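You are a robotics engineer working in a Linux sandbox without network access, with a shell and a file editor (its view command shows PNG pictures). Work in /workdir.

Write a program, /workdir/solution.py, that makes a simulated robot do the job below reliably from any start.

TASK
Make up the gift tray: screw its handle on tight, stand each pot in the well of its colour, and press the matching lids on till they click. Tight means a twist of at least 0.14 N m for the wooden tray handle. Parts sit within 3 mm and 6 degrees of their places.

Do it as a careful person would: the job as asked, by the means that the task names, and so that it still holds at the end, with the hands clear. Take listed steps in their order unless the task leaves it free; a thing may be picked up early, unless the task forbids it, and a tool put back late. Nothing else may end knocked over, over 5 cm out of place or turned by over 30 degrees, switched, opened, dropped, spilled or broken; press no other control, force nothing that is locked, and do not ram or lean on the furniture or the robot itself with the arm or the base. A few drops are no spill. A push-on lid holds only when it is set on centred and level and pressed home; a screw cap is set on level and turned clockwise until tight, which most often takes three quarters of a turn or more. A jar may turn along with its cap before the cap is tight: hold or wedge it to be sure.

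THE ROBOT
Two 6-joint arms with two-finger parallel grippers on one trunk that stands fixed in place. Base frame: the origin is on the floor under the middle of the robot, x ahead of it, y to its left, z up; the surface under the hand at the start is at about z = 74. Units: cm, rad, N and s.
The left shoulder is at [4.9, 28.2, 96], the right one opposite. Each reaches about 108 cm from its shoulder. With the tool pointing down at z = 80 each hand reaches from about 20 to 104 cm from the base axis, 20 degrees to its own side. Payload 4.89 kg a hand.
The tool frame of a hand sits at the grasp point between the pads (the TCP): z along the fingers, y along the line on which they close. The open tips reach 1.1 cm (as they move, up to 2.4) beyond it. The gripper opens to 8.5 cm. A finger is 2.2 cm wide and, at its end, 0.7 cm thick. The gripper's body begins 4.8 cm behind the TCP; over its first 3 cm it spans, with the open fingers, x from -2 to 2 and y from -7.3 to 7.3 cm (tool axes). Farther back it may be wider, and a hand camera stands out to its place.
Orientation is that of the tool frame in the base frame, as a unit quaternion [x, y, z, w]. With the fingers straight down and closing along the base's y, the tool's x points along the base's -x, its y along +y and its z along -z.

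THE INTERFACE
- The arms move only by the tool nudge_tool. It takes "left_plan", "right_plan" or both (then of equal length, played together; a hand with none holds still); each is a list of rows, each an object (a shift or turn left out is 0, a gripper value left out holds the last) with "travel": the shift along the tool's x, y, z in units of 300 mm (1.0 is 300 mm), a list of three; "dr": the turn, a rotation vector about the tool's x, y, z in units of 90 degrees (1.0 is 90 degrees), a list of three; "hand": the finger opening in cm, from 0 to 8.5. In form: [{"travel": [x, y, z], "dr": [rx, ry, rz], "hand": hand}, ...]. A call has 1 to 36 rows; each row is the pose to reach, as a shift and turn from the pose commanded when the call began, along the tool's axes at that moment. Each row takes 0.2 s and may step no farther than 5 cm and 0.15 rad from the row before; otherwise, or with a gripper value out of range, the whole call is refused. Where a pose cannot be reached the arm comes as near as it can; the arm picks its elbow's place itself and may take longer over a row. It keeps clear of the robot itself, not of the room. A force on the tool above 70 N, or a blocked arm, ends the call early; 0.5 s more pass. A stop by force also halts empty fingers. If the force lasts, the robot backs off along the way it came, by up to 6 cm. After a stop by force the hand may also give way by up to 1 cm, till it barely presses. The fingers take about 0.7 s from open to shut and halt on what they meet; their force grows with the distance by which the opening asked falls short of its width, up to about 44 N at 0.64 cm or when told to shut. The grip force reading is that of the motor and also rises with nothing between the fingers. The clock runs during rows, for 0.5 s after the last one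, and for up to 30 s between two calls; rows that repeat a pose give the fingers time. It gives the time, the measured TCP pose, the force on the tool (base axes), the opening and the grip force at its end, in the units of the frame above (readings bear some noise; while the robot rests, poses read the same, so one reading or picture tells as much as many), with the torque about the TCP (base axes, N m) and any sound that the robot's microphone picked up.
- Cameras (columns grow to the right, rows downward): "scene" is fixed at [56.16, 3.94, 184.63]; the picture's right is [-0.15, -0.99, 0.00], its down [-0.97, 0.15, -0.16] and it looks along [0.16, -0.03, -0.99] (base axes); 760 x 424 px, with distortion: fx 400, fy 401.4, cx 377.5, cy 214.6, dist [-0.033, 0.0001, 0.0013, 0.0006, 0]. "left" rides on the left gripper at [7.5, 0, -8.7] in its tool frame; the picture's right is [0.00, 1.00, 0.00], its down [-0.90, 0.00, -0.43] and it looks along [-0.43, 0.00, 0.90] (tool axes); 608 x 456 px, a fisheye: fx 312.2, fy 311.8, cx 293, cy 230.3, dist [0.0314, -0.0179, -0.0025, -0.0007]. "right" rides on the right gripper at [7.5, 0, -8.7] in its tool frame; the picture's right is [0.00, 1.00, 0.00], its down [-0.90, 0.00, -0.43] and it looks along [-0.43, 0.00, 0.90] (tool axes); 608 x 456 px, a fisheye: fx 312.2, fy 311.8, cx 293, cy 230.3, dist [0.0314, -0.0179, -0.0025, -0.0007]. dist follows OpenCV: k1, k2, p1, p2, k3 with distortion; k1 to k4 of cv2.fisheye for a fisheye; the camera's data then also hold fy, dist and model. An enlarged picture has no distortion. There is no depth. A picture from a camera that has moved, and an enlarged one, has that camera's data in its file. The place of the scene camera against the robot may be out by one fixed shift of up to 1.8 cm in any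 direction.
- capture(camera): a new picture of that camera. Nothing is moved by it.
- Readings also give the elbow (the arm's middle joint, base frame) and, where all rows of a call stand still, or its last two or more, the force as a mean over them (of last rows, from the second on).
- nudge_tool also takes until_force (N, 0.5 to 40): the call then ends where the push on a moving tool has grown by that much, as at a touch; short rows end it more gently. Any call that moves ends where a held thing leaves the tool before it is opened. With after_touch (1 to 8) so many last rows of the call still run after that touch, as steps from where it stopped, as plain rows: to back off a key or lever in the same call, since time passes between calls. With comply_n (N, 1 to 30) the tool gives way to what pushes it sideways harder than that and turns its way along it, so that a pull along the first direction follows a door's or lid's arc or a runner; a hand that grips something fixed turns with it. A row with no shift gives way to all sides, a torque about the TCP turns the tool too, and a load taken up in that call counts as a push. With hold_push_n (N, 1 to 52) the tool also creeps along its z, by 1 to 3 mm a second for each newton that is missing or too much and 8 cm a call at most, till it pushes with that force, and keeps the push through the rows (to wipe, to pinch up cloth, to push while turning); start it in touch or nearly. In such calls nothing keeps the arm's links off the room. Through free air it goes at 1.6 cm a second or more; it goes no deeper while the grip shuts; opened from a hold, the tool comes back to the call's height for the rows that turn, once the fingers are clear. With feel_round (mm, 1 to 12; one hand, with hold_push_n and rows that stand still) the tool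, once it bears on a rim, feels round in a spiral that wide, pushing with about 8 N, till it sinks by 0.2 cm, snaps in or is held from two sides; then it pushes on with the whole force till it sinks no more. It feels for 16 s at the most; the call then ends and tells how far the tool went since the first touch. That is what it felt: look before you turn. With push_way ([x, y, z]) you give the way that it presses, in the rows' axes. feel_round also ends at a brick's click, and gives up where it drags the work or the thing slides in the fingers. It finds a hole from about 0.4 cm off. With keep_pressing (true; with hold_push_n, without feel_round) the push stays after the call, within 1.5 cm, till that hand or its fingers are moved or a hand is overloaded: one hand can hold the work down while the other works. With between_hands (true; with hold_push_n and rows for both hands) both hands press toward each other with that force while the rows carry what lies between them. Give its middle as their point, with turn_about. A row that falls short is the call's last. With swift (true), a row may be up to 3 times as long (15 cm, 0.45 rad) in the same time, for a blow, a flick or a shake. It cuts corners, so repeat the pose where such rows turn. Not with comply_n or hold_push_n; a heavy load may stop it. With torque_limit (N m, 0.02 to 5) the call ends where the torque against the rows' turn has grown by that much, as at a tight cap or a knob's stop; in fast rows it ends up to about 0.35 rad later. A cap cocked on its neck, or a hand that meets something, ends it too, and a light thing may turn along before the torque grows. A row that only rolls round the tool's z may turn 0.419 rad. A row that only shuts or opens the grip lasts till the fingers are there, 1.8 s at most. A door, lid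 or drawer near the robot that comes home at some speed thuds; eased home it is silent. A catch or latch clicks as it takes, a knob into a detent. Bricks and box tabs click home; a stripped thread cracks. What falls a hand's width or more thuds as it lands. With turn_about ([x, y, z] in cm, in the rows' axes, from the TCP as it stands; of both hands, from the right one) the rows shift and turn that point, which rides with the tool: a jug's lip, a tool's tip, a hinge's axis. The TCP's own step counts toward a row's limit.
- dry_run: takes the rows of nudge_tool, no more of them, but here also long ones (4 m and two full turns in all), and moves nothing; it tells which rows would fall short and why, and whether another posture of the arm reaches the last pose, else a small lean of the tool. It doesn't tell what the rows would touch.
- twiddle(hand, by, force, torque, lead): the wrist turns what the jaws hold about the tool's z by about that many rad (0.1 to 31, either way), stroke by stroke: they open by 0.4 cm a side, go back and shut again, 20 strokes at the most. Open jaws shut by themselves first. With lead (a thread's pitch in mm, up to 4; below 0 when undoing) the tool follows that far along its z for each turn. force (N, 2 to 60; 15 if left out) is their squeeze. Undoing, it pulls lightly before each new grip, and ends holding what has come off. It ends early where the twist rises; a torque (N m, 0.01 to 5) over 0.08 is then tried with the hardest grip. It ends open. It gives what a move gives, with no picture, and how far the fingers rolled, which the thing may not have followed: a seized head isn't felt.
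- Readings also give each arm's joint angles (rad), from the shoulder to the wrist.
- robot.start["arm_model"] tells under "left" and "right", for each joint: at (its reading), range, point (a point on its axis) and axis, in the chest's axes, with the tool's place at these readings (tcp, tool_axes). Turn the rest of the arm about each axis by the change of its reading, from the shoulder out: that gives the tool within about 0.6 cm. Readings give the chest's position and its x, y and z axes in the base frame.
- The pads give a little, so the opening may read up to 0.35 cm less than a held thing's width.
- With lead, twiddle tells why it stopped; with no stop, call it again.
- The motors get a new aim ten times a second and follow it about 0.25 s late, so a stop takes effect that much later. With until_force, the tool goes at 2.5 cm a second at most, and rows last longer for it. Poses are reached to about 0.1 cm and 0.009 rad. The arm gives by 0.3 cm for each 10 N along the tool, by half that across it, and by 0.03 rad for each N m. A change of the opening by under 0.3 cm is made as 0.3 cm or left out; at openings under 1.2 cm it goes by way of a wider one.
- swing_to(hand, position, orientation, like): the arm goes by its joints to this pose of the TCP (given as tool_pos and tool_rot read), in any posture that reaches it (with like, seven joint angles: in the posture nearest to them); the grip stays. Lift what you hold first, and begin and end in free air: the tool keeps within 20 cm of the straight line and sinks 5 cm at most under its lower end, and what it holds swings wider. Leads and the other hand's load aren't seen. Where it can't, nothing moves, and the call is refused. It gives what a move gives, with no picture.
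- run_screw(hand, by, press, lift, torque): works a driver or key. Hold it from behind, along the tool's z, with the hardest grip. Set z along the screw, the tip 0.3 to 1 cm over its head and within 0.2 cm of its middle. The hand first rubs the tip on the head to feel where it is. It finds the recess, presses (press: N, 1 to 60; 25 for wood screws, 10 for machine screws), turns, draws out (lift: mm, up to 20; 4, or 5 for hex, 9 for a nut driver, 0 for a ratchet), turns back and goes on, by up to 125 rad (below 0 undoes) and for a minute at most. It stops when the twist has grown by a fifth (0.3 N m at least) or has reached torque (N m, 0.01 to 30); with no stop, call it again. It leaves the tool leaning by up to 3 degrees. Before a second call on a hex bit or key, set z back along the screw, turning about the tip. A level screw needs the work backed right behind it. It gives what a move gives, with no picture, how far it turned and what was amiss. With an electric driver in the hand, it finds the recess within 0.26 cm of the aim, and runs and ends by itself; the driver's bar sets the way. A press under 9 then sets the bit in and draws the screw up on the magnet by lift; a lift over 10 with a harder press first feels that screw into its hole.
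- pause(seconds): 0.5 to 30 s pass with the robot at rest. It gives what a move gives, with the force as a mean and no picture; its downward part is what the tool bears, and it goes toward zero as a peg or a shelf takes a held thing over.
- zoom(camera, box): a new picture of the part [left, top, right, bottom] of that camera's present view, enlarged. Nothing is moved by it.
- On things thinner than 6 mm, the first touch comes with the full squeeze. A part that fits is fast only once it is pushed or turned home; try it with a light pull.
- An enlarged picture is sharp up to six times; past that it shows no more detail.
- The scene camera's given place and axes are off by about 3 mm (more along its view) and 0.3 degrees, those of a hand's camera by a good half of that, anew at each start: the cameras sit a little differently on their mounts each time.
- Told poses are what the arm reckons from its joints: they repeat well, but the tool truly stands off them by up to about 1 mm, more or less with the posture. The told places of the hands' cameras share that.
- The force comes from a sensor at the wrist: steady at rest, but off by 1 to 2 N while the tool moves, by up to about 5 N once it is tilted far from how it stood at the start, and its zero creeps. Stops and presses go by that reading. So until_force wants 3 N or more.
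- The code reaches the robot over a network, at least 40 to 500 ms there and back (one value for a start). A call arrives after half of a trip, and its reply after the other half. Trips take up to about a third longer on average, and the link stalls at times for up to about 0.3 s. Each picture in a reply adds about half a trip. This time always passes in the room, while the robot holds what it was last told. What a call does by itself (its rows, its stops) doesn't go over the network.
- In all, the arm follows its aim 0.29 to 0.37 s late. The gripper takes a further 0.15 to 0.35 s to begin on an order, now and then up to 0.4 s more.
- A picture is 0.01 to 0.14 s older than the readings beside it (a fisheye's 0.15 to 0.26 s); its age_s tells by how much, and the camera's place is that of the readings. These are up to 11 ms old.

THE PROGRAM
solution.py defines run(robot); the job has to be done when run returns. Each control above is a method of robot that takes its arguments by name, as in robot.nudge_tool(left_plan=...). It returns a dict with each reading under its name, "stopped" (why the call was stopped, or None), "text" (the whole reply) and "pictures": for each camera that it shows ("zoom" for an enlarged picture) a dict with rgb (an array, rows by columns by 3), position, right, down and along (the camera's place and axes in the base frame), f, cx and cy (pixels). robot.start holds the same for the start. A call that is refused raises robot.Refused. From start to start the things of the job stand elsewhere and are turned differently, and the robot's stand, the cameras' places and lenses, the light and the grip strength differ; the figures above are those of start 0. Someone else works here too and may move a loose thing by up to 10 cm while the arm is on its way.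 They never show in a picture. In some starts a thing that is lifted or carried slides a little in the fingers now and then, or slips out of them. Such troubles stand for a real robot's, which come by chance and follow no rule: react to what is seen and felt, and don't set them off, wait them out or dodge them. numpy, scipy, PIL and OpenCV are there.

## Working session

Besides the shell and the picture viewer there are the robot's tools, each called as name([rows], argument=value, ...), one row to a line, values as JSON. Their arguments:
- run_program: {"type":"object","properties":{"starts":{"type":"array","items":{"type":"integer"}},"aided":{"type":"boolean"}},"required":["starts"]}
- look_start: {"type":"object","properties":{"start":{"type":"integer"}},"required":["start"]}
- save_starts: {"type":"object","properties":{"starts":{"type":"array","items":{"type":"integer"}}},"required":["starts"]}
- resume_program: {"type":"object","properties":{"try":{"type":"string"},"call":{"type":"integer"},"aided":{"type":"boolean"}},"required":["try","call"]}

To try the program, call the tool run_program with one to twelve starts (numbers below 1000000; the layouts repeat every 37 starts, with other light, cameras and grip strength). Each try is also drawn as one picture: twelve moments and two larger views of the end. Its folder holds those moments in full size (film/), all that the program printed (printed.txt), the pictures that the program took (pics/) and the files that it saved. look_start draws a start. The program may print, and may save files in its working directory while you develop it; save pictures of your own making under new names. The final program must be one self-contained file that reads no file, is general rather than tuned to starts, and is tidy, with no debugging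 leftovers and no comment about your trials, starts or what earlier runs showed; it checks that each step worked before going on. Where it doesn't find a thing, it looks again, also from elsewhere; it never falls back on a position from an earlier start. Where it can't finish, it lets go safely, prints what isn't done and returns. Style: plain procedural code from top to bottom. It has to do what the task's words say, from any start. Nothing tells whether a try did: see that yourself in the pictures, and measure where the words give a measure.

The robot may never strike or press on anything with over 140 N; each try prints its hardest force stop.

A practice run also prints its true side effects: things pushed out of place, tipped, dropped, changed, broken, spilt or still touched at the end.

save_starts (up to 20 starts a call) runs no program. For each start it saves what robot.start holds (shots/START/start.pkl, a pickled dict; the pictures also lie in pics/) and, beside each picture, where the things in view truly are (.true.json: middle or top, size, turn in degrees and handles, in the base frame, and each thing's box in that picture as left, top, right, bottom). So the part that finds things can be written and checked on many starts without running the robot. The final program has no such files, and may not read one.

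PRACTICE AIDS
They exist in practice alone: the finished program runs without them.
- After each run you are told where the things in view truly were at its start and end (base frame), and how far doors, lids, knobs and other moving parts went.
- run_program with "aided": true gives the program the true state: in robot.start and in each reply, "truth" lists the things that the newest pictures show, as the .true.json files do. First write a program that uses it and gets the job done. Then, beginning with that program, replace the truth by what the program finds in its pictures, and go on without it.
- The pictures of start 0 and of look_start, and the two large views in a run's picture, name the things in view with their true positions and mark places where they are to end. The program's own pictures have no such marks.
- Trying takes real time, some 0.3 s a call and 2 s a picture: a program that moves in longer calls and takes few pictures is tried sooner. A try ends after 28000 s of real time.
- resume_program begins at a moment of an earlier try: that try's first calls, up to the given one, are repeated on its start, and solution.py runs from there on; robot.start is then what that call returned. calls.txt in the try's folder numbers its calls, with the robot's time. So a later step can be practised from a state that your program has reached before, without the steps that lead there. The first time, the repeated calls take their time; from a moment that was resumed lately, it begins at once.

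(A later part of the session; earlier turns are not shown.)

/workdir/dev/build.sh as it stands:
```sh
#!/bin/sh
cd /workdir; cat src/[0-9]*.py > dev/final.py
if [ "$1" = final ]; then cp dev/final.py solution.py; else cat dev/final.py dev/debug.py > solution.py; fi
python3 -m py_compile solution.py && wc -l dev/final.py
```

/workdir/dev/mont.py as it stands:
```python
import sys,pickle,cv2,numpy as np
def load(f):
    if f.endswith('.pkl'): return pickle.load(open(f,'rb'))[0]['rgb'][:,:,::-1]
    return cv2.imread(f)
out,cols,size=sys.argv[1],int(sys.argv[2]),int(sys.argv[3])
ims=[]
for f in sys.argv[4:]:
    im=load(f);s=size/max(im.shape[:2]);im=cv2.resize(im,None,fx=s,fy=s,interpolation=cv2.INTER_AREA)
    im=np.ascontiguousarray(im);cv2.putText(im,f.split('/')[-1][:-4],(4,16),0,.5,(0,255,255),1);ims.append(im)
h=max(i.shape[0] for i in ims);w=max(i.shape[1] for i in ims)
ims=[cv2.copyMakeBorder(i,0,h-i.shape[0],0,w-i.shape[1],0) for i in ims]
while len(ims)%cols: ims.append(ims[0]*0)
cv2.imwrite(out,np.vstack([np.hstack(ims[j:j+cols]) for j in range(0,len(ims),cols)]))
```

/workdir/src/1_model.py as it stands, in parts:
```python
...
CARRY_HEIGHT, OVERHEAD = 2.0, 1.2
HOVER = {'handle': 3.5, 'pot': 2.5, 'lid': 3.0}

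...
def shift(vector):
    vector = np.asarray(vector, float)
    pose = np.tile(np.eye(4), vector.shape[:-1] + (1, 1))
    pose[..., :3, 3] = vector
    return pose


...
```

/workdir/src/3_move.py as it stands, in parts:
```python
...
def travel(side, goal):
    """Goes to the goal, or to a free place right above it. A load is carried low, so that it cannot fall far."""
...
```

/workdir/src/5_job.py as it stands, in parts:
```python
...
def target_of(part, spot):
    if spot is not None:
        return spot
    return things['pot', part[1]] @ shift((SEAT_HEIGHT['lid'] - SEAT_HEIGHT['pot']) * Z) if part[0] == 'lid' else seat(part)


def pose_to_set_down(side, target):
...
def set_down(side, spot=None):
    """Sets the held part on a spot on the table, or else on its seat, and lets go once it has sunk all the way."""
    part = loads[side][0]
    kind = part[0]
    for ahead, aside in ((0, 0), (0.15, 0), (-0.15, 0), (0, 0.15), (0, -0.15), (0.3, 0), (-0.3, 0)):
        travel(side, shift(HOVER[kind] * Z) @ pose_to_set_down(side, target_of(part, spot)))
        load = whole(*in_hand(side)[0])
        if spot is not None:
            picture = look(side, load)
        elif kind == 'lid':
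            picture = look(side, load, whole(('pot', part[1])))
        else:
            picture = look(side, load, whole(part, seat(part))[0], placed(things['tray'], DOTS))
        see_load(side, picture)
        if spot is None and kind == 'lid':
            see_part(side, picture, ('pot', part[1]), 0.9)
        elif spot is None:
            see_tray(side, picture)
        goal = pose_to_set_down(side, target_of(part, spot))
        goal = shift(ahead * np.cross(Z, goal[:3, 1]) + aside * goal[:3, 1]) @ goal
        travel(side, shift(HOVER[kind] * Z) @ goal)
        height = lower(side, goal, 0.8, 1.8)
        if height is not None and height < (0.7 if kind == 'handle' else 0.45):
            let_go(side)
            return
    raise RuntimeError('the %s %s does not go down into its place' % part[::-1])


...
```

```bash
cd /workdir && for s in 3 5; do R=runs/016_start$s; echo start $s; grep "TROUBLE" $R/log.txt | cut -c1-120 | head -8; grep "match.*see_tray" $R/log.txt | awk '{printf "%s ",$5}'; echo; grep "match.*see_part.*74.73" $R/log.txt | awk '{printf "%s:%s%s%s ",$2,$5,$13,$14}'; echo; done; grep -B8 -A3 "blue lid slipped" runs/016_start3/log.txt | cut -c1-200
```

```text
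start 3
TROUBLE #236 in set_down RuntimeError('the purple pot is not where it was')
TROUBLE #316 in set_down RuntimeError('the blue lid slipped out of the fingers')
TROUBLE #469 in set_down RuntimeError('the green pot is not where it was')
TROUBLE #495 in set_down RuntimeError('the green pot is not where it was')
TROUBLE #521 in set_down RuntimeError('the green pot is not where it was')
TROUBLE #547 in set_down RuntimeError('the green pot is not where it was')
TROUBLE #573 in set_down RuntimeError('the green pot is not where it was')
0.63 0.60 0.40 0.55 0.60 0.58 0.44 0.50 0.50 0.43 
#236:0.00[0.0,0.3, #263:0.43[0.02,-0.17, #290:0.47[-0.15,-0.2, #338:0.67[-0.15,-0.04, #363:0.66[-0.06,0.0, #388:0.72[0.03,0.16, #417:0.57[0.02,0.15, #443:0.56[0.08,0.02, #469:0.00[0.0,0.0, #495:0.00[0.0,0.0, #521:0.00[0.0,0.0, #547:0.00[0.0,0.0, #573:0.00[0.0,0.0, 
start 5
TROUBLE #285 in set_down RuntimeError('the blue pot is not where it was')
TROUBLE #310 in set_down RuntimeError('the blue pot is not where it was')
TROUBLE #389 in set_down RuntimeError('the black pot is not where it was')
TROUBLE #416 in set_down RuntimeError('the black pot is not where it was')
TROUBLE #441 in set_down RuntimeError('the black pot is not where it was')
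TROUBLE #467 in set_down RuntimeError('the black pot is not where it was')
TROUBLE #492 in set_down RuntimeError('the black pot is not where it was')
TROUBLE #519 in set_down RuntimeError('the white pot is not where it was')
0.61 0.58 0.62 0.42 0.41 0.40 0.52 0.60 0.59 0.57 
#232:0.42[0.1,0.06, #258:0.54[0.19,0.25, #285:0.00[0.35,0.0, #310:0.00[0.3,0.0, #334:0.44[0.08,0.01, #363:0.47[0.17,-0.05, #389:0.00[-0.15,0.45, #416:0.00[0.0,0.45, #441:0.00[0.0,0.3, #467:0.00[0.15,0.3, #492:0.00[0.15,0.45, #519:0.00[0.0,0.0, #549:0.31[-0.94,0.55, #555:0.36[-0.1,-1.04, #562:0.42[0.17,-0.22, #568:0.00[0.15,0.3, #594:0.00[0.15,0.45, #622:0.00[0.15,0.3, #648:0.00[0.3,0.3, #674:0.44[-0.08,0.01, #699:0.00[0.0,0.0, #727:0.00[0.0,0.0, #756:0.00[0.0,0.0, #786:0.00[0.0,0.0, #815:0.00[0.0,0.0, 
  match #310 see_part score 0.67 [103.2, -44.99, 74.0] z[0.0, 0.0, 1.0] moved [-0.05, 0.16, 0.0] 0.1s
  #311 718.5 g/pick_up/follow right [102.63, -45.29, 83.51] F [0.3, -0.4, -1.1] gap 6.48 0.1   
  #312 722.3 pick_up/lower/follow right [102.61, -45.19, 76.35] F [0.0, -0.4, -0.6] gap 6.48 0.1   
  match #313 see_part score 0.68 [103.2, -44.99, 74.0] z[0.0, 0.0, 1.0] moved [0.0, 0.0, 0.0] 0.0s
  #314 724.2 g/pick_up/set_fingers right [102.6, -45.2, 76.35] F [0.0, -0.2, -0.8] gap 5.44 19.5   
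SET_DOWN right real 620
  #315 725.8 set_down/travel/follow right [102.58, -45.21, 78.27] F [-0.1, 0.0, -1.5] gap 5.44 18.9   
  #316 729.0 set_down/travel/follow right [93.93, -39.17, 78.42] F [-0.6, -0.7, -0.3] gap 4.88 0.0   stopped in row 14 (right hand): the held thing left the tool; the commanded pose is now the measure
TROUBLE #316 in set_down RuntimeError('the blue lid slipped out of the fingers')
CLEAR_HANDS real 625
  #317 730.6 g/clear_hands/set_fingers right [93.94, -39.16, 78.45] F [-0.5, -0.7, -0.5] gap 6.0 0.0   
  #318 731.8 park/travel/follow right [93.91, -39.17, 83.03] F [-0.7, -0.4, -0.9] gap 6.0 0.2   
```

```bash
cd /workdir && R=runs/016_start3; Q=runs/016_start5; python3 dev/mont.py tmp/a.png 3 480 $R/m0236_*see_part.jpg $R/m0290_*see_part.jpg $R/m0388_*see_part.jpg $R/m0469_*see_part.jpg $Q/m0389_*see_part.jpg $(ls $Q/m*see_tray.jpg | sed -n 6p)
```

```text
(no output)
```

View /workdir/tmp/a.png

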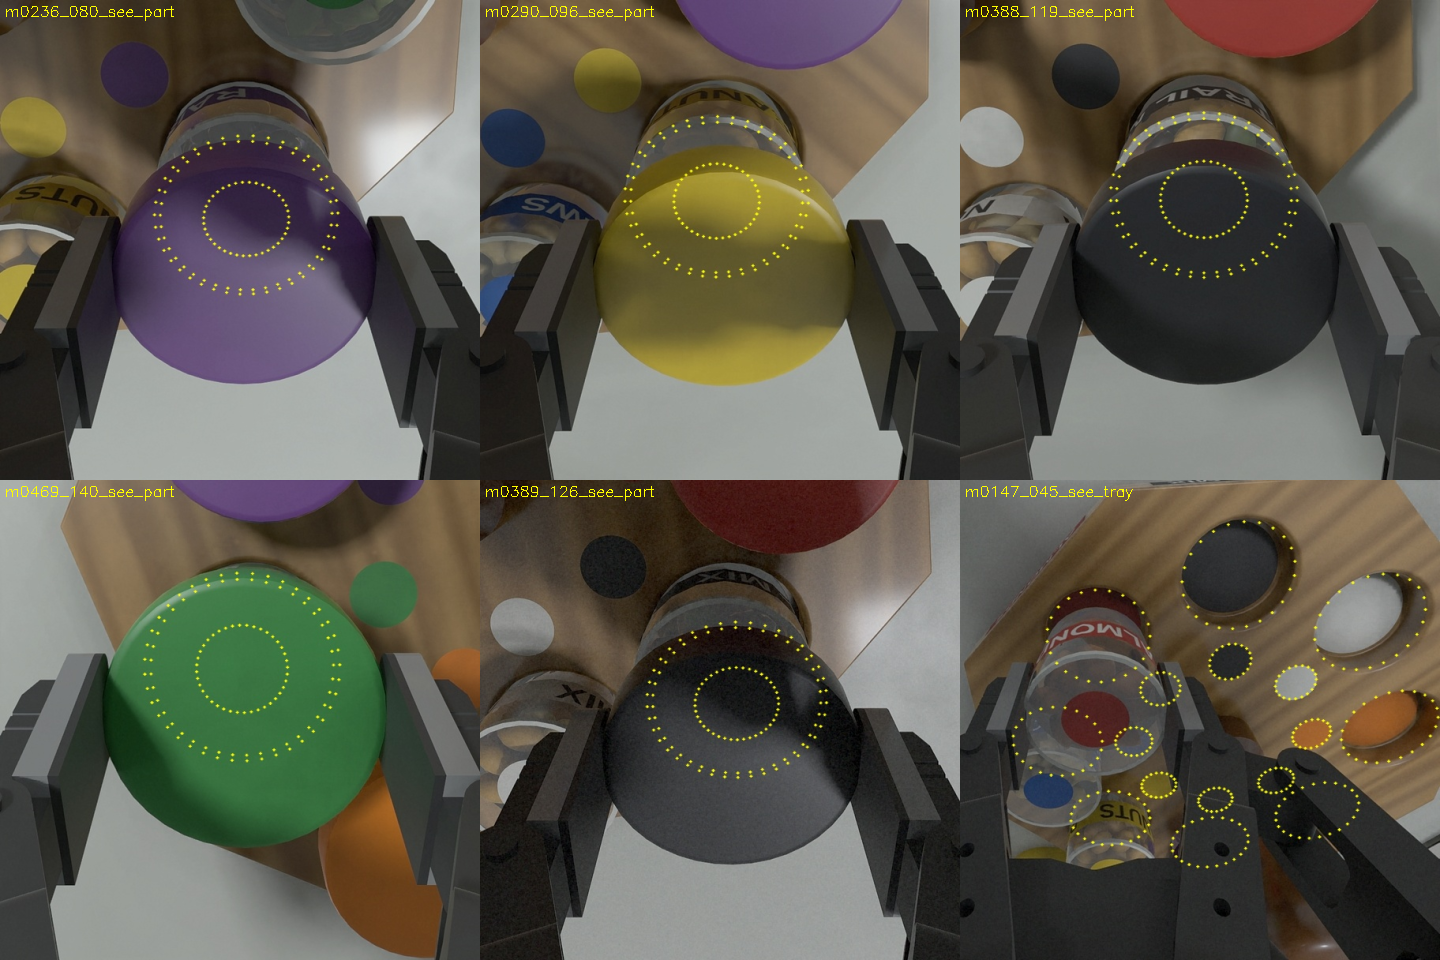

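```bash
cd /workdir && python3 - <<'EOF'
p='/workdir/src/5_job.py'
s=open(p).read()
s=s.replace('''        travel(side, shift(HOVER[kind] * Z) @ pose_to_set_down(side, target_of(part, spot)))
''','''        goal = pose_to_set_down(side, target_of(part, spot))
        travel(side, goal @ shift([-3.5, 0, -2.6]) if kind == 'lid' else shift(HOVER[kind] * Z) @ goal)
''')
open(p,'w').write(s)
p='/workdir/src/1_model.py'
s=open(p).read()
s=s.replace("'lid': 3.0}","'lid': 2.4}")
open(p,'w').write(s)
EOF
dev/build.sh; cat dev/sum.py
```

```text
1070 dev/final.py
import sys,re,glob
for run in sys.argv[1:]:
  for R in sorted(glob.glob(f'/workdir/runs/{run}*')):
    L=open(R+'/log.txt').read().splitlines();out=[];cur=''
    for l in L:
        if l.startswith('FIT_PART'): m=re.findall(r"'(\w+)'",l);out.append(' | '+m[0][0].upper()+m[1][:3])
        elif l.startswith('  plan'): m=l.split();out.append(':'+m[5][0]+(m[-1] if 'tilt' in l else ''))
        elif l.startswith('PLAN_RELAY'): out.append(' RELAY')
        elif 'set_down/lower' in l: out.append('.')
        elif 'home/press' in l: out.append('!' if 'snap' in l else ',')
        elif 'snap' in l: out.append('[snap %s]'%l.split()[0])
        elif 'thud' in l: out.append('[thud %s]'%l.split()[0])
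        elif l.startswith('TROUBLE'): out.append(' {'+l.split()[1]+' '+l[l.index('(')+2:-2][:90]+'}')
        elif l.startswith('VIEW') and 'missing []' not in l: out.append(' <'+l[5:l.index('{')][:90]+'>')
        elif re.search(r'g/screw_tight (left|right)',l): out.append(' tw'+l.split(' gap ')[1].split()[2])
        elif l.startswith('END'): out.append(' '+' '.join(l.split()[:4]))
    print(R.split('/')[-1],''.join(out))
```

run_program(starts=[6,7,8,12])

```text
start 6: the program ran to its end; ended at 1031 s after 474 calls; force stops 0; side effects: none; picture: runs/017_start6/film.png
truly, at the start (base frame, cm): wooden gift tray middle [82.0, -8.1, 75.7], turned -91.0 degrees; red band pot middle [77.3, 23.3, 76.1], turned -175.0 degrees; blue band pot middle [89.7, 22.1, 76.1], turned 84.0 degrees; yellow band pot middle [92.8, 10.3, 76.1], turned -28.0 degrees; purple band pot middle [73.8, 15.6, 76.1], turned -102.0 degrees; green band pot middle [65.5, 0.7, 76.1], turned -89.0 degrees; orange band pot middle [63.6, 21.0, 76.1], turned -94.0 degrees; white band pot middle [65.8, 8.6, 76.1], turned -74.0 degrees; black band pot middle [64.7, -8.1, 76.1], turned 76.0 degrees; red pot lid middle [85.9, -31.0, 74.6], turned 52.0 degrees; blue pot lid middle [72.2, -27.5, 74.6], turned 95.0 degrees; yellow pot lid middle [66.9, -35.9, 74.6], turned -39.0 degrees; purple pot lid middle [102.9, -46.1, 74.6], turned 74.0 degrees; green pot lid middle [63.3, -20.3, 74.6], turned 122.0 degrees; orange pot lid middle [77.0, -37.4, 74.6], turned 163.0 degrees; white pot lid middle [71.2, -47.4, 74.6], turned 16.0 degrees
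truly, at the end (base frame, cm): wooden gift tray middle [83.3, -7.7, 75.7], turned -91.0 degrees; red band pot middle [74.9, -7.4, 76.8], turned -123.0 degrees; blue band pot middle [77.3, -13.6, 76.8], turned 35.0 degrees; yellow band pot middle [83.2, -16.3, 76.8], turned -44.0 degrees; purple band pot middle [89.2, -13.8, 76.8], turned -167.0 degrees; green band pot middle [91.7, -7.9, 76.8], turned -50.0 degrees; orange band pot middle [89.3, -1.9, 76.8], turned -163.0 degrees; white band pot middle [83.5, 0.8, 76.8], turned 27.0 degrees; black band pot middle [77.5, -1.6, 76.8], turned 120.0 degrees; red pot lid middle [74.9, -7.4, 78.6], turned 11.0 degrees; blue pot lid middle [77.3, -13.6, 78.6], turned 53.0 degrees; yellow pot lid middle [83.2, -16.3, 78.6], turned -45.0 degrees; purple pot lid middle [89.2, -13.8, 78.6], turned 129.0 degrees; green pot lid middle [91.7, -7.9, 78.6], turned 33.0 degrees; orange pot lid middle [89.3, -1.9, 78.6], turned 138.0 degrees; white pot lid middle [83.5, 0.8, 78.6], turned 3.0 degrees
Trying again: the black lid is not where it was
The gift tray is made up.

start 7: the program ran to its end; ended at 1341 s after 745 calls; force stops 0; side effects: none; picture: runs/017_start7/film.png
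truly, at the start (base frame, cm): wooden gift tray middle [73.0, -10.8, 75.7], turned -93.0 degrees; red band pot middle [92.8, 20.2, 76.1], turned -14.0 degrees; blue band pot middle [79.7, 25.9, 76.1], turned 135.0 degrees; yellow band pot middle [79.4, 6.5, 76.1], turned -75.0 degrees; purple band pot middle [71.0, 26.2, 76.1], turned 147.0 degrees; green band pot middle [72.6, 9.4, 76.1], turned -180.0 degrees; orange band pot middle [88.2, 10.1, 76.1], turned 3.0 degrees; white band pot middle [91.4, 0.4, 76.1], turned 7.0 degrees; black band pot middle [74.5, 17.4, 76.1], turned 174.0 degrees; red pot lid middle [66.8, -39.1, 74.6], turned -95.0 degrees; blue pot lid middle [91.4, -25.7, 74.6], turned -2.0 degrees; yellow pot lid middle [87.4, -33.0, 74.6], turned 88.0 degrees; purple pot lid middle [98.8, -40.8, 74.6], turned 86.0 degrees; green pot lid middle [78.2, -31.4, 74.6], turned 151.0 degrees; orange pot lid middle [66.1, -48.3, 74.6], turned -156.0 degrees; white pot lid middle [85.6, -41.1, 74.6], turned 146.0 degrees
truly, at the end (base frame, cm): wooden gift tray middle [79.1, -19.2, 75.7], turned -95.0 degrees; red band pot middle [70.5, -18.4, 76.8], turned -45.0 degrees; blue band pot middle [72.6, -24.6, 76.8], turned 69.0 degrees; yellow band pot middle [78.3, -27.6, 76.8], turned -88.0 degrees; purple band pot middle [84.4, -25.8, 76.8], turned 104.0 degrees; green band pot middle [87.5, -19.9, 76.8], turned -160.0 degrees; orange band pot middle [85.6, -13.7, 76.8], turned 6.0 degrees; white band pot middle [79.8, -10.8, 76.8], turned 3.0 degrees; black band pot middle [73.7, -12.7, 76.8], turned 137.0 degrees; red pot lid middle [70.4, -18.2, 79.0], turned -127.0 degrees; blue pot lid middle [72.6, -24.6, 78.6], turned -16.0 degrees;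 yellow pot lid middle [78.3, -27.6, 78.6], turned -9.0 degrees; purple pot lid middle [84.4, -25.8, 78.6], turned 105.0 degrees; green pot lid middle [87.5, -19.9, 78.6], turned 140.0 degrees; orange pot lid middle [85.6, -13.7, 78.6], turned -121.0 degrees; white pot lid middle [79.8, -10.8, 78.6], turned 154.0 degrees
Trying again: the wooden handle does not go down into its place
Trying again: there is no room to set down the wooden handle
Trying again: the wooden handle does not sit in its place
Trying again: there is no way to bring the wooden handle to its place
Trying again: there is no way to bring the wooden handle to its place
Trying again: the tray is not where it was
Trying again: the purple pot is not where it was
Trying again: the blue pot does not go down into its place
Trying again: the red lid does not go down into its place
Trying again: the red lid slipped out of the fingers
Trying again: the red pot is not where it was
Trying again: the red pot is not where it was
Trying again: the red pot is not where it was
Not done: wooden handle, red lid

start 8: the program ran to its end; ended at 1072 s after 441 calls; force stops 0; side effects: none; picture: runs/017_start8/film.png
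truly, at the start (base frame, cm): wooden gift tray middle [82.9, 4.4, 75.7], turned -102.0 degrees; red band pot middle [80.7, 32.9, 76.1], turned -132.0 degrees; blue band pot middle [97.1, 41.9, 76.1], turned 125.0 degrees; yellow band pot middle [94.0, 25.5, 76.1], turned -60.0 degrees; purple band pot middle [63.7, 42.0, 76.1], turned -100.0 degrees; green band pot middle [71.5, 30.8, 76.1], turned -81.0 degrees; orange band pot middle [63.1, 31.4, 76.1], turned 18.0 degrees; white band pot middle [71.6, 23.3, 76.1], turned 89.0 degrees; black band pot middle [62.6, 19.0, 76.1], turned -54.0 degrees; red pot lid middle [62.9, -22.8, 74.6], turned -174.0 degrees; blue pot lid middle [80.9, -17.0, 74.6], turned 158.0 degrees; yellow pot lid middle [61.7, 6.7, 74.6], turned -165.0 degrees; purple pot lid middle [81.6, -31.8, 74.6], turned 121.0 degrees; green pot lid middle [71.4, -24.5, 74.6], turned -17.0 degrees; orange pot lid middle [92.0, -33.2, 74.6], turned 179.0 degrees; white pot lid middle [63.0, -4.5, 74.6], turned 45.0 degrees
truly, at the end (base frame, cm): wooden gift tray middle [82.9, 4.3, 75.7], turned -102.0 degrees; red band pot middle [74.7, 6.1, 76.8], turned 156.0 degrees; blue band pot middle [75.9, -0.3, 76.8], turned 94.0 degrees; yellow band pot middle [81.1, -4.0, 76.8], turned -34.0 degrees; purple band pot middle [87.5, -2.9, 76.8], turned -96.0 degrees; green band pot middle [91.1, 2.6, 76.8], turned -151.0 degrees; orange band pot middle [89.9, 8.9, 76.8], turned 51.0 degrees; white band pot middle [84.8, 12.5, 76.8], turned 34.0 degrees; black band pot middle [78.3, 11.3, 76.8], turned -130.0 degrees; red pot lid middle [74.7, 6.1, 78.6], turned 167.0 degrees; blue pot lid middle [75.9, -0.3, 78.6], turned 115.0 degrees; yellow pot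 lid middle [81.1, -4.0, 78.6], turned 137.0 degrees; purple pot lid middle [87.5, -2.9, 78.6], turned 155.0 degrees; green pot lid middle [91.1, 2.6, 78.6], turned -116.0 degrees; orange pot lid middle [89.9, 8.9, 78.6], turned 152.0 degrees; white pot lid middle [84.8, 12.5, 78.6], turned 130.0 degrees
The gift tray is made up.

start 12: the program ran to its end; ended at 1118 s after 441 calls; force stops 0; side effects: none; picture: runs/017_start12/film.png
truly, at the start (base frame, cm): wooden gift tray middle [85.5, 3.5, 75.7], turned -90.0 degrees; red band pot middle [72.4, 22.2, 76.1], turned 29.0 degrees; blue band pot middle [68.1, 9.3, 76.1], turned 145.0 degrees; yellow band pot middle [100.1, 23.4, 76.1], turned -120.0 degrees; purple band pot middle [69.8, 44.5, 76.1], turned 136.0 degrees; green band pot middle [89.8, 30.6, 76.1], turned -19.0 degrees; orange band pot middle [73.7, 31.4, 76.1], turned 63.0 degrees; white band pot middle [82.7, 40.7, 76.1], turned -39.0 degrees; black band pot middle [91.0, 22.4, 76.1], turned -52.0 degrees; red pot lid middle [79.4, -27.6, 74.6], turned 7.0 degrees; blue pot lid middle [68.0, -1.2, 74.6], turned 73.0 degrees; yellow pot lid middle [90.1, -34.6, 74.6], turned -128.0 degrees; purple pot lid middle [92.8, -14.5, 74.6], turned 65.0 degrees; green pot lid middle [95.7, -25.8, 74.6], turned -3.0 degrees; orange pot lid middle [79.2, -19.0, 74.6], turned 174.0 degrees; white pot lid middle [65.5, -19.8, 74.6], turned -50.0 degrees
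truly, at the end (base frame, cm): wooden gift tray middle [85.5, 3.5, 75.7], turned -90.0 degrees; red band pot middle [77.1, 3.5, 76.8], turned -51.0 degrees; blue band pot middle [79.4, -2.4, 76.8], turned 141.0 degrees; yellow band pot middle [85.5, -5.0, 76.8], turned -91.0 degrees; purple band pot middle [91.4, -2.5, 76.8], turned 140.0 degrees; green band pot middle [94.0, 3.5, 76.8], turned -13.0 degrees; orange band pot middle [91.6, 9.5, 76.8], turned 154.0 degrees; white band pot middle [85.5, 12.0, 76.8], turned -106.0 degrees; black band pot middle [79.5, 9.5, 76.8], turned -92.0 degrees; red pot lid middle [77.1, 3.5, 78.6], turned 2.0 degrees; blue pot lid middle [79.4, -2.4, 78.6], turned 33.0 degrees; yellow pot lid middle [85.5, -5.0, 78.6], turned -132.0 degrees; purple pot lid middle [91.4, -2.5, 78.6], turned 73.0 degrees; green pot lid middle [94.0, 3.5, 78.6], turned -168.0 degrees; orange pot lid middle [91.6, 9.5, 78.6], turned -165.0 degrees; white pot lid middle [85.5, 12.0, 78.6], turned 54.0 degrees
The gift tray is made up.
```

```bash
cd /workdir && python3 dev/sum.py 017; R=runs/017_start7; sed -n '/FIT_PART (.handle/,/TROUBLE/p' $R/log.txt | head -60 | cut -c1-190
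```

```text
017_start12  | Hwoo:r-55. tw12.008 tw12.008 tw1.03 tw0.0 | Ppur:l-22. | Pyel:l-22. | Pblu:l-0. | Pred:l-0. | Pbla:l-0. | Pwhi:l-0. | Pora:l-8. | Pgre:l30. | Lpur:r-22.,! | Lyel:r-0.,! | Lblu:r-0.,,! | Lred:r-0.,! | Lbla:r-0.,,! | Lwhi:l-0.,! | Lora:l30.,! | Lgre:N RELAY.:l30.,! END real 953 1118.1
017_start6  | Hwoo:r-55....... tw12.008 tw12.008 tw2.635 tw0.0 | Ppur:r-0. | Pyel:l30. | Pblu:l8. | Pred:l-0. | Pbla:r-0. | Pwhi:l-0. | Pora:r-8. | Pgre:r-8. | Lpur:r-22.,! | Lyel:r-0.,,! | Lblu:r-0.,! | Lred:r-0.,,! | Lbla:r-0 {#356 the black lid is not where it was} | Lbla:r-0.,,! | Lwhi:r-0.! | Lora:r-8.,! | Lgre:r30.,,! END real 940 1030.7
017_start7  | Hwoo:r-55....... {#82 the wooden handle does not go down into its place} {#86 there is no room to set down the wooden handle}... | Hwoo:l-55. {#129 the wooden handle does not sit in its place} | Hwoo:N RELAY {#137 there is no way to bring the wooden handle to its place} | Hwoo:N RELAY {#141 there is no way to bring the wooden handle to its place} | Ppur:l-15 {#156 the tray is not where it was}. | Ppur:r-0 {#173 the purple pot is not where it was} <#179 missing [('handle', 'wooden')] > | Ppur:r-0. | Pyel:r-0. | Pblu:l-15....... {#267 the blue pot does not go down into its place}. | Pblu:r-0. | Pred:l-8.. | Pbla:l-0. | Pwhi:r-15. | Pora:l-22. | Pgre:r-0. | Lpur:r-15.,! | Lyel:r-0.,,! | Lblu:r-0.,! | Lred:r-0....... {#523 the red lid does not go down into its place} {#525 the red lid slipped out of the fingers} <#532 missing [('lid', 'red')] > <#535 missing [('lid', 'red')] > | Lred:r-0 {#556 the red pot is not where it was}. <#571 missing [('lid', 'red')] > | Lred:r-0 {#588 the red pot is not where it was}. <#603 missing [('lid', 'red')] > | Lred:r-0 {#621 the red pot is not where it was}. <#635 missing [('lid', 'red')]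 > | Lbla:r-0.,! | Lwhi:r-0.,! | Lora:r-0.,! | Lgre:r-0.,! END real 1192 1340.5
017_start8  | Hwoo:r-65. tw12.008 tw12.008 tw0.663 tw0.0 | Ppur:l-8. | Pyel:l-8. | Pblu:l-8. | Pred:l-0. | Pbla:l-0. | Pwhi:l-0. | Pora:l-8. | Pgre:l-8. | Lpur:r-8.,,! | Lyel:r-0.,,! | Lblu:r-0.,! | Lred:l-0.,! | Lbla:r-8.! | Lwhi:l-0.,! | Lora:r-22.,,! | Lgre:r30.,! END real 915 1071.5
FIT_PART ('handle', 'wooden') real 54
  plan ('handle', 'wooden') cost 2.9 right tilt -55
PICK_UP right ('handle', 'wooden') real 54
  #35 76.8 pick_up/travel/follow right [90.97, -51.9, 83.03] F [1.0, 0.2, 0.2] gap 8.53 0.0   
  #36 77.8 pick_up/travel/follow right [91.07, -51.88, 83.24] F [0.9, 0.0, 0.2] gap 8.53 0.0   
  #37 79.8 g/pick_up/set_fingers right [91.07, -51.87, 83.24] F [0.9, 0.2, 0.4] gap 4.85 0.1   
  match #38 see_part score 0.35 [100.58, -51.08, 75.5] z[-0.998, -0.067, 0.012] moved [-0.27, 0.26, 0.0] 0.1s
  #39 81.2 g/pick_up/follow right [90.82, -51.45, 83.27] F [1.1, -0.6, 0.5] gap 4.85 0.1   
  #40 84.7 pick_up/lower/follow right [90.74, -51.5, 77.19] F [0.9, -0.1, 0.8] gap 4.85 0.0   
  match #41 see_part score 0.34 [100.64, -51.05, 75.5] z[-0.997, -0.076, 0.012] moved [0.07, 0.03, 0.0] 0.1s
  #42 87.7 g/pick_up/set_fingers right [90.74, -51.51, 77.23] F [0.6, -0.5, 1.1] gap 2.95 18.2   
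SET_DOWN right real 64
  #43 89.2 set_down/travel/follow right [90.73, -51.46, 79.56] F [1.0, -0.4, -0.2] gap 2.95 17.4   
  #44 94.5 set_down/travel/follow right [93.13, -29.35, 84.73] F [-0.2, -0.1, -0.1] gap 2.95 17.4   
  #45 99.7 set_down/travel/follow right [77.21, -13.6, 87.49] F [-1.0, -0.2, -0.3] gap 2.95 18.0   
  #46 101.7 set_down/travel/follow right [72.22, -9.31, 87.34] F [2.2, 1.1, 4.4] gap 2.95 18.3   
  #47 102.9 set_down/travel/follow right [72.12, -9.57, 89.05] F [-0.5, -0.5, 0.1] gap 2.95 17.8   
  match #48 see_load score 0.19 [73.03, -11.05, 79.29] z[0.014, 0.003, 1.0] moved [0.11, 0.01, 0.05] 0.0s
  match #48 see_load score 0.30 [72.95, -10.77, 80.15] z[0.014, 0.003, 1.0] moved [0.02, 0.29, 0.91] 0.1s
  match #48 see_load score 0.33 [73.33, -11.53, 79.79] z[-0.05, 0.125, 0.991] moved [0.41, -0.46, 0.55] 0.5s
  match #48 see_tray score 0.61 [73.02, -10.8, 76.0] z[0.0, 0.0, 1.0] moved [-0.06, 0.07, 0.0] 0.1s
  #49 104.8 set_down/travel/follow right [72.08, -9.54, 88.36] F [-0.9, -0.1, 0.1] gap 2.95 17.6   
  #50 106.4 set_down/lower/follow right [72.15, -9.61, 87.26] F [-0.6, -0.4, 0.8] gap 2.92 17.7   stopped in row 3 (right hand): the force on the tool changed by as much as was asked; the co
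  #51 107.4 set_down/travel/follow right [71.9, -9.71, 87.3] F [-0.5, -0.5, -0.2] gap 2.92 17.2   
  #52 108.4 set_down/travel/follow right [71.98, -9.69, 88.38] F [-1.1, -0.2, 0.0] gap 2.92 17.1   
  match #53 see_load score 0.31 [73.01, -10.88, 79.55] z[0.001, 0.003, 1.0] moved [-0.0, -0.05, 0.07] 0.0s
  match #53 see_load score 0.33 [73.22, -11.32, 79.24] z[0.001, 0.003, 1.0] moved [0.21, -0.49, -0.24] 0.1s
  match #53 see_load score 0.34 [74.09, -12.67, 78.53] z[-0.123, 0.202, 0.972] moved [1.08, -1.85, -0.96] 0.5s
  match #53 see_tray score 0.61 [73.0, -10.76, 76.0] z[0.0, 0.0, 1.0] moved [-0.02, 0.04, 0.0] 0.1s
  #54 110.3 set_down/travel/follow right [71.87, -9.47, 88.39] F [-0.6, -0.7, 0.4] gap 2.92 17.1   
  #55 111.3 set_down/travel/follow right [71.78, -9.6, 88.25] F [-0.4, -0.1, 0.3] gap 2.92 17.4   
  #56 112.8 set_down/lower/follow right [71.8, -9.55, 87.32] F [0.1, 0.0, 0.8] gap 2.92 17.3   stopped in row 2 (right hand): the force on the tool changed by as much as was asked; the comma
  #57 113.9 set_down/travel/follow right [71.93, -9.61, 87.32] F [-1.0, -0.5, -0.1] gap 2.92 17.3   
  #58 114.9 set_down/travel/follow right [71.91, -9.69, 88.35] F [-0.6, -0.3, -0.7] gap 2.92 17.0   
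  match #59 see_load score 0.31 [73.06, -10.82, 79.54] z[-0.008, -0.0, 1.0] moved [-0.02, -0.03, 0.02] 0.0s
  match #59 see_load score 0.35 [73.66, -11.6, 78.93] z[-0.008, -0.0, 1.0] moved [0.57, -0.81, -0.6] 0.1s
  match #59 see_load score 0.38 [74.26, -12.47, 78.52] z[-0.129, 0.169, 0.977] moved [1.17, -1.68, -1.01] 0.5s
  match #59 see_tray score 0.61 [73.0, -10.76, 76.0] z[0.0, 0.0, 1.0] moved [0.0, 0.0, 0.0] 0.1s
  #60 116.8 set_down/travel/follow right [71.95, -9.77, 88.35] F [-0.9, -0.3, 0.1] gap 2.92 17.7   
  #61 118.4 set_down/lower/follow right [72.08, -9.75, 87.13] F [0.3, -0.3, 1.3] gap 2.92 17.0   stopped in row 3 (right hand): the force on the tool changed by as much as was asked; the com
  #62 119.4 set_down/travel/follow right [71.89, -9.56, 87.18] F [0.6, -1.0, 1.1] gap 2.92 17.1   
  #63 120.4 set_down/travel/follow right [71.86, -9.68, 88.22] F [-0.5, -0.9, -0.2] gap 2.92 17.2   
  match #64 see_load score 0.27 [72.85, -10.81, 79.41] z[0.009, -0.003, 1.0] moved [-0.02, -0.03, 0.02] 0.0s
  match #64 see_load score 0.40 [73.51, -11.77, 78.93] z[0.009, -0.003, 1.0] moved [0.64, -0.99, -0.46] 0.1s
  match #64 see_load score 0.39 [74.05, -12.52, 78.59] z[-0.101, 0.147, 0.984] moved [1.18, -1.74, -0.81] 0.5s
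  match #64 see_tray score 0.61 [73.04, -10.83, 76.0] z[0.0, 0.0, 1.0] moved [0.03, -0.07, 0.0] 0.1s
  #65 122.6 set_down/travel/follow right [71.39, -8.72, 88.33] F [-0.4, -0.8, -0.1] gap 2.92 16.8   
  #66 123.6 set_down/travel/follow right [71.24, -8.66, 88.69] F [-0.2, -0.8, -0.5] gap 2.92 16.2   
  #67 125.2 set_down/lower/follow right [71.31, -8.77, 87.41] F [0.0, -0.5, 1.6] gap 2.92 16.8   stopped in row 3 (right hand): the force on the tool changed by as much as was asked; the com
  #68 126.3 set_down/travel/follow right [71.15, -8.83, 87.37] F [-0.1, 0.0, 0.5] gap 2.92 17.1   
  #69 127.3 set_down/travel/follow right [71.11, -8.84, 88.79] F [-0.3, -0.6, -0.6] gap 2.92 17.4   
  match #70 see_load score 0.40 [72.96, -10.77, 79.47] z[0.003, -0.003, 1.0] moved [0.02, 0.05, -0.04] 0.0s
  match #70 see_load score 0.38 [72.84, -10.65, 79.62] z[0.003, -0.003, 1.0] moved [-0.1, 0.17, 0.11] 0.1s
  match #70 see_load score 0.41 [73.62, -11.57, 79.02] z[-0.112, 0.135, 0.984] moved [0.67, -0.75, -0.49] 0.5s
  match #70 see_tray score 0.60 [73.0, -10.81, 76.0] z[0.0, 0.0, 1.0] moved [-0.03, 0.02, 0.0] 0.1s
  #71 129.3 set_down/travel/follow right [71.03, -8.87, 88.8] F [-0.2, -0.6, -0.5] gap 2.92 17.4   
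  #72 131.0 set_down/lower/follow right [70.99, -9.0, 87.37] F [-0.2, -0.2, 1.4] gap 2.92 17.0   stopped in row 3 (right hand): the force on the tool changed by as much as was asked; the com
  #73 132.0 set_down/travel/follow right [71.14, -8.81, 87.38] F [-0.4, -0.3, -0.1] gap 2.92 16.9   
  #74 133.0 set_down/travel/follow right [71.14, -8.83, 88.83] F [-0.5, -0.4, -0.4] gap 2.92 16.8   
  match #75 see_load score 0.42 [73.03, -10.82, 79.52] z[-0.007, 0.001, 1.0] moved [-0.06, -0.04, -0.01] 0.0s
```

```bash
cd /workdir && R=runs/017_start7; python3 dev/mont.py tmp/a.png 3 480 $R/m0038_*see_part.jpg $R/m0041_*see_part.jpg $(ls $R/m0048_*see_load.jpg | head -1) $(ls $R/m0048_*see_load.jpg | tail -1) $(ls $R/m0070_*see_load.jpg | head -1) $R/m0129_*.jpg; sed -n '/TROUBLE #82/,/TROUBLE #173/p' $R/log.txt | grep -v "see_load\|park/" | cut -c1-170 | sed -n '1,200p' | awk 'NR<12 || /match|TROUBLE|FIT|lower|let_go|PICK|VIEW/' | cut -c1-170
```

```text
TROUBLE #82 in set_down RuntimeError('the wooden handle does not go down into its place')
CLEAR_HANDS real 128
SET_DOWN right real 128
  #83 143.8 set_down/travel/follow right [71.4, -8.98, 87.27] F [-1.5, 0.0, 12.5] gap 2.92 17.2   
  #84 149.0 set_down/travel/follow right [65.99, 9.61, 84.2] F [0.2, -0.2, 0.0] gap 2.88 16.8   
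  #85 152.6 set_down/travel/follow right [62.43, 21.29, 81.29] F [-0.1, -0.6, -0.1] gap 2.88 16.7   
TROUBLE #86 in set_down RuntimeError('there is no room to set down the wooden handle')
CLEAR_HANDS real 141
SET_DOWN right real 141
  #87 154.6 set_down/travel/follow right [62.39, 21.28, 81.61] F [-0.3, -0.2, -0.4] gap 2.88 16.8   
  #88 156.6 set_down/travel/follow right [62.31, 15.35, 81.26] F [-1.0, -0.6, -0.1] gap 2.88 17.0   
  #91 162.7 set_down/lower/follow right [62.43, 15.36, 77.21] F [0.0, -0.2, 2.6] gap 2.92 17.5   
  #96 171.1 set_down/lower/follow right [62.7, 14.62, 77.25] F [0.0, 0.3, 1.9] gap 2.92 17.5   
  #103 181.3 set_down/lower/follow right [63.14, 15.38, 77.29] F [-0.5, -0.5, 1.9] gap 2.92 17.4   stopped in row 15 (right hand): the force on the tool changed by as muc
  #104 183.1 set_down/let_go/set_fingers right [63.14, 15.38, 77.29] F [-0.9, -0.5, 0.9] gap 4.85 0.0   
  #105 184.1 set_down/let_go/follow right [62.01, 17.86, 80.24] F [-0.5, -0.4, -0.3] gap 4.85 0.1   
VIEW #113 missing [] {'handle': [0.59, 0.39, 0.32, 0.28, 0.34, 0.32, 0.3], 'pot': [0.64, 0.62, 0.59, 0.59, 0.57, 0.56, 0.55, 0.51, 0.45, 0.44, 0.41, 0.4, 0.4, 0.38], 'lid
FIT_PART ('handle', 'wooden') real 189
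PICK_UP left ('handle', 'wooden') real 189
  match #116 see_part score 0.63 [63.66, 15.74, 75.5] z[-0.0, -1.0, 0.012] moved [0.16, -0.4, 0.0] 0.1s
  #118 210.5 pick_up/lower/follow left [63.71, 6.39, 76.96] F [0.6, -0.8, 1.7] gap 4.85 0.2   
  match #119 see_part score 0.67 [63.73, 15.74, 75.5] z[-0.011, -1.0, 0.012] moved [0.07, -0.0, 0.0] 0.1s
  match #124 see_tray score 0.60 [73.06, -10.84, 76.0] z[0.0, 0.0, 1.0] moved [-0.02, 0.02, 0.0] 0.1s
  #126 225.7 set_down/lower/follow left [72.96, -9.57, 85.62] F [-0.6, 1.5, -0.7] gap 3.15 29.8   stopped in row 13 (left hand): the force on the tool changed by as much 
  #127 227.5 set_down/let_go/set_fingers left [72.96, -9.57, 85.62] F [-0.6, 1.8, -1.1] gap 4.85 0.1   
  #128 228.5 set_down/let_go/follow left [72.39, -6.33, 87.93] F [-0.9, 1.6, -1.4] gap 4.85 0.0   
  match #129 check_seat score 0.01 [72.88, -11.97, 75.93] z[0.0, 0.0, 1.0] moved [-0.19, -1.12, -0.07] 0.1s
TROUBLE #129 in check_seat RuntimeError('the wooden handle does not sit in its place')
VIEW #137 missing [] {'handle': [0.45, 0.39, 0.33, 0.28, 0.31, 0.29, 0.34], 'pot': [0.64, 0.62, 0.59, 0.59, 0.57, 0.56, 0.55, 0.51, 0.44, 0.42, 0.4, 0.4, 0.39, 0.38], 'li
FIT_PART ('handle', 'wooden') real 227
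TROUBLE #137 in fit_part RuntimeError('there is no way to bring the wooden handle to its place')
VIEW #141 missing [] {'handle': [0.45, 0.4, 0.33, 0.3, 0.27, 0.35, 0.29], 'pot': [0.64, 0.62, 0.59, 0.59, 0.57, 0.56, 0.55, 0.51, 0.44, 0.42, 0.41, 0.39, 0.38, 0.37], 'li
FIT_PART ('handle', 'wooden') real 238
TROUBLE #141 in fit_part RuntimeError('there is no way to bring the wooden handle to its place')
VIEW #145 missing [] {'handle': [0.45, 0.39, 0.33, 0.31, 0.27, 0.34, 0.34], 'pot': [0.64, 0.62, 0.59, 0.58, 0.57, 0.56, 0.55, 0.51, 0.44, 0.43, 0.4, 0.39, 0.38, 0.38], 'l
FIT_PART ('pot', 'purple') real 250
PICK_UP left ('pot', 'purple') real 250
  match #148 see_part score 0.53 [71.11, 26.22, 74.0] z[0.0, 0.0, 1.0] moved [0.2, -0.35, 0.0] 0.0s
  #150 266.7 pick_up/lower/follow left [70.99, 26.33, 78.39] F [-0.9, 0.7, -0.2] gap 6.05 0.0   
  match #151 see_part score 0.47 [71.16, 26.18, 74.0] z[0.0, 0.0, 1.0] moved [0.05, -0.04, 0.0] 0.0s
  match #156 see_tray score 0.09 [71.98, -10.19, 76.0] z[0.0, 0.0, 1.0] moved [-1.09, 0.67, 0.0] 0.1s
TROUBLE #156 in set_down RuntimeError('the tray is not where it was')
  #161 294.1 set_down/lower/follow left [63.76, 14.96, 78.41] F [-0.6, -0.1, 0.0] gap 4.47 14.0   stopped in row 13 (left hand): the force on the tool changed by as much 
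  #162 295.9 set_down/let_go/set_fingers left [63.75, 14.96, 78.42] F [-0.6, -0.1, -0.2] gap 5.95 0.0   
VIEW #169 missing [] {'handle': [0.4, 0.32, 0.36, 0.38, 0.31, 0.29, 0.33], 'pot': [0.64, 0.63, 0.59, 0.59, 0.57, 0.56, 0.55, 0.51, 0.44, 0.44, 0.41, 0.39, 0.4, 0.39], 'li
FIT_PART ('pot', 'purple') real 293
PICK_UP right ('pot', 'purple') real 293
  match #173 see_part score 0.03 [64.37, 13.33, 74.0] z[0.0, 0.0, 1.0] moved [0.75, -1.8, 0.0] 0.0s
TROUBLE #173 in pick_up RuntimeError('the purple pot is not where it was')
```

View /workdir/tmp/a.png

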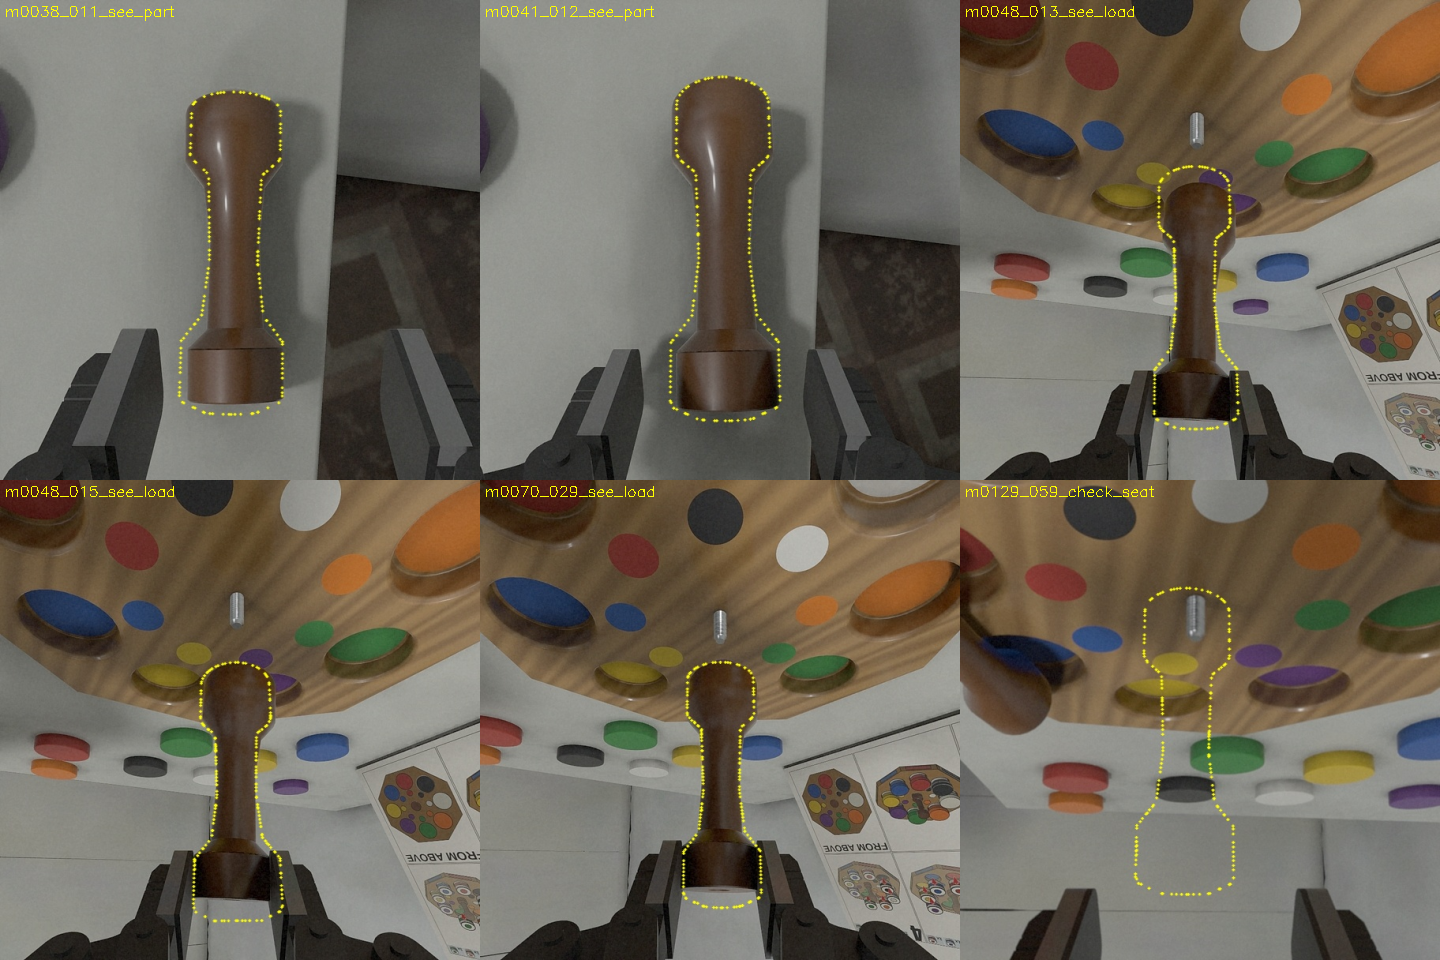

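```bash
cd /workdir && R=runs/017_start7; sed -n '/#120 /,/#128 /p;/#152 /,/#156 /p' $R/log.txt | cut -c1-170; python3 dev/mont.py tmp/a.png 3 520 $R/view0145.jpg $R/view0169.jpg $R/view0179.jpg $(ls $R/m0124_*see_load.jpg | head -1) $R/m0156_*see_tray.jpg $R/m0173_*.jpg
```

```text
  #120 212.8 g/pick_up/set_fingers left [63.7, 6.39, 76.99] F [0.2, -0.9, 1.7] gap 3.15 30.6   
SET_DOWN left real 199
  #121 214.1 set_down/travel/follow left [63.7, 6.39, 79.66] F [0.0, -0.6, 0.8] gap 3.15 29.9   
  #122 218.9 set_down/travel/follow left [72.93, -9.54, 86.99] F [-1.6, 3.2, -0.1] gap 3.15 29.8   
  #123 220.1 set_down/travel/follow left [73.0, -9.78, 88.96] F [-0.5, 1.9, -2.7] gap 3.15 30.1   
  match #124 see_load score 0.43 [73.13, -11.04, 79.52] z[0.005, -0.0, 1.0] moved [0.06, -0.06, 0.1] 0.0s
  match #124 see_load score 0.44 [72.93, -10.16, 79.37] z[0.005, -0.0, 1.0] moved [-0.15, 0.81, -0.05] 0.1s
  match #124 see_load score 0.52 [72.88, -9.6, 79.58] z[0.031, -0.181, 0.983] moved [-0.2, 1.38, 0.16] 0.4s
  match #124 see_tray score 0.60 [73.06, -10.84, 76.0] z[0.0, 0.0, 1.0] moved [-0.02, 0.02, 0.0] 0.1s
  #125 222.0 set_down/travel/follow left [72.82, -9.59, 88.91] F [-0.4, 1.6, -2.0] gap 3.15 29.9   
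  #126 225.7 set_down/lower/follow left [72.96, -9.57, 85.62] F [-0.6, 1.5, -0.7] gap 3.15 29.8   stopped in row 13 (left hand): the force on the tool changed by as much 
  #127 227.5 set_down/let_go/set_fingers left [72.96, -9.57, 85.62] F [-0.6, 1.8, -1.1] gap 4.85 0.1   
  #128 228.5 set_down/let_go/follow left [72.39, -6.33, 87.93] F [-0.9, 1.6, -1.4] gap 4.85 0.0   
  #152 269.8 g/pick_up/set_fingers left [70.98, 26.33, 78.42] F [-1.2, 0.3, 3.1] gap 4.53 15.1   
SET_DOWN left real 260
  #153 271.2 set_down/travel/follow left [70.92, 26.35, 80.3] F [-0.6, 0.5, -0.8] gap 4.53 14.1   
  #154 276.4 set_down/travel/follow left [65.52, 1.45, 81.64] F [-1.3, 0.4, -0.7] gap 4.47 13.4   
  #155 280.8 set_down/travel/follow left [78.64, -16.96, 81.61] F [-1.3, 2.7, -0.5] gap 4.47 13.9   
  match #156 see_load score 0.49 [78.82, -17.14, 77.2] z[-0.0, -0.0, 1.0] moved [0.05, 0.0, 0.01] 0.0s
```

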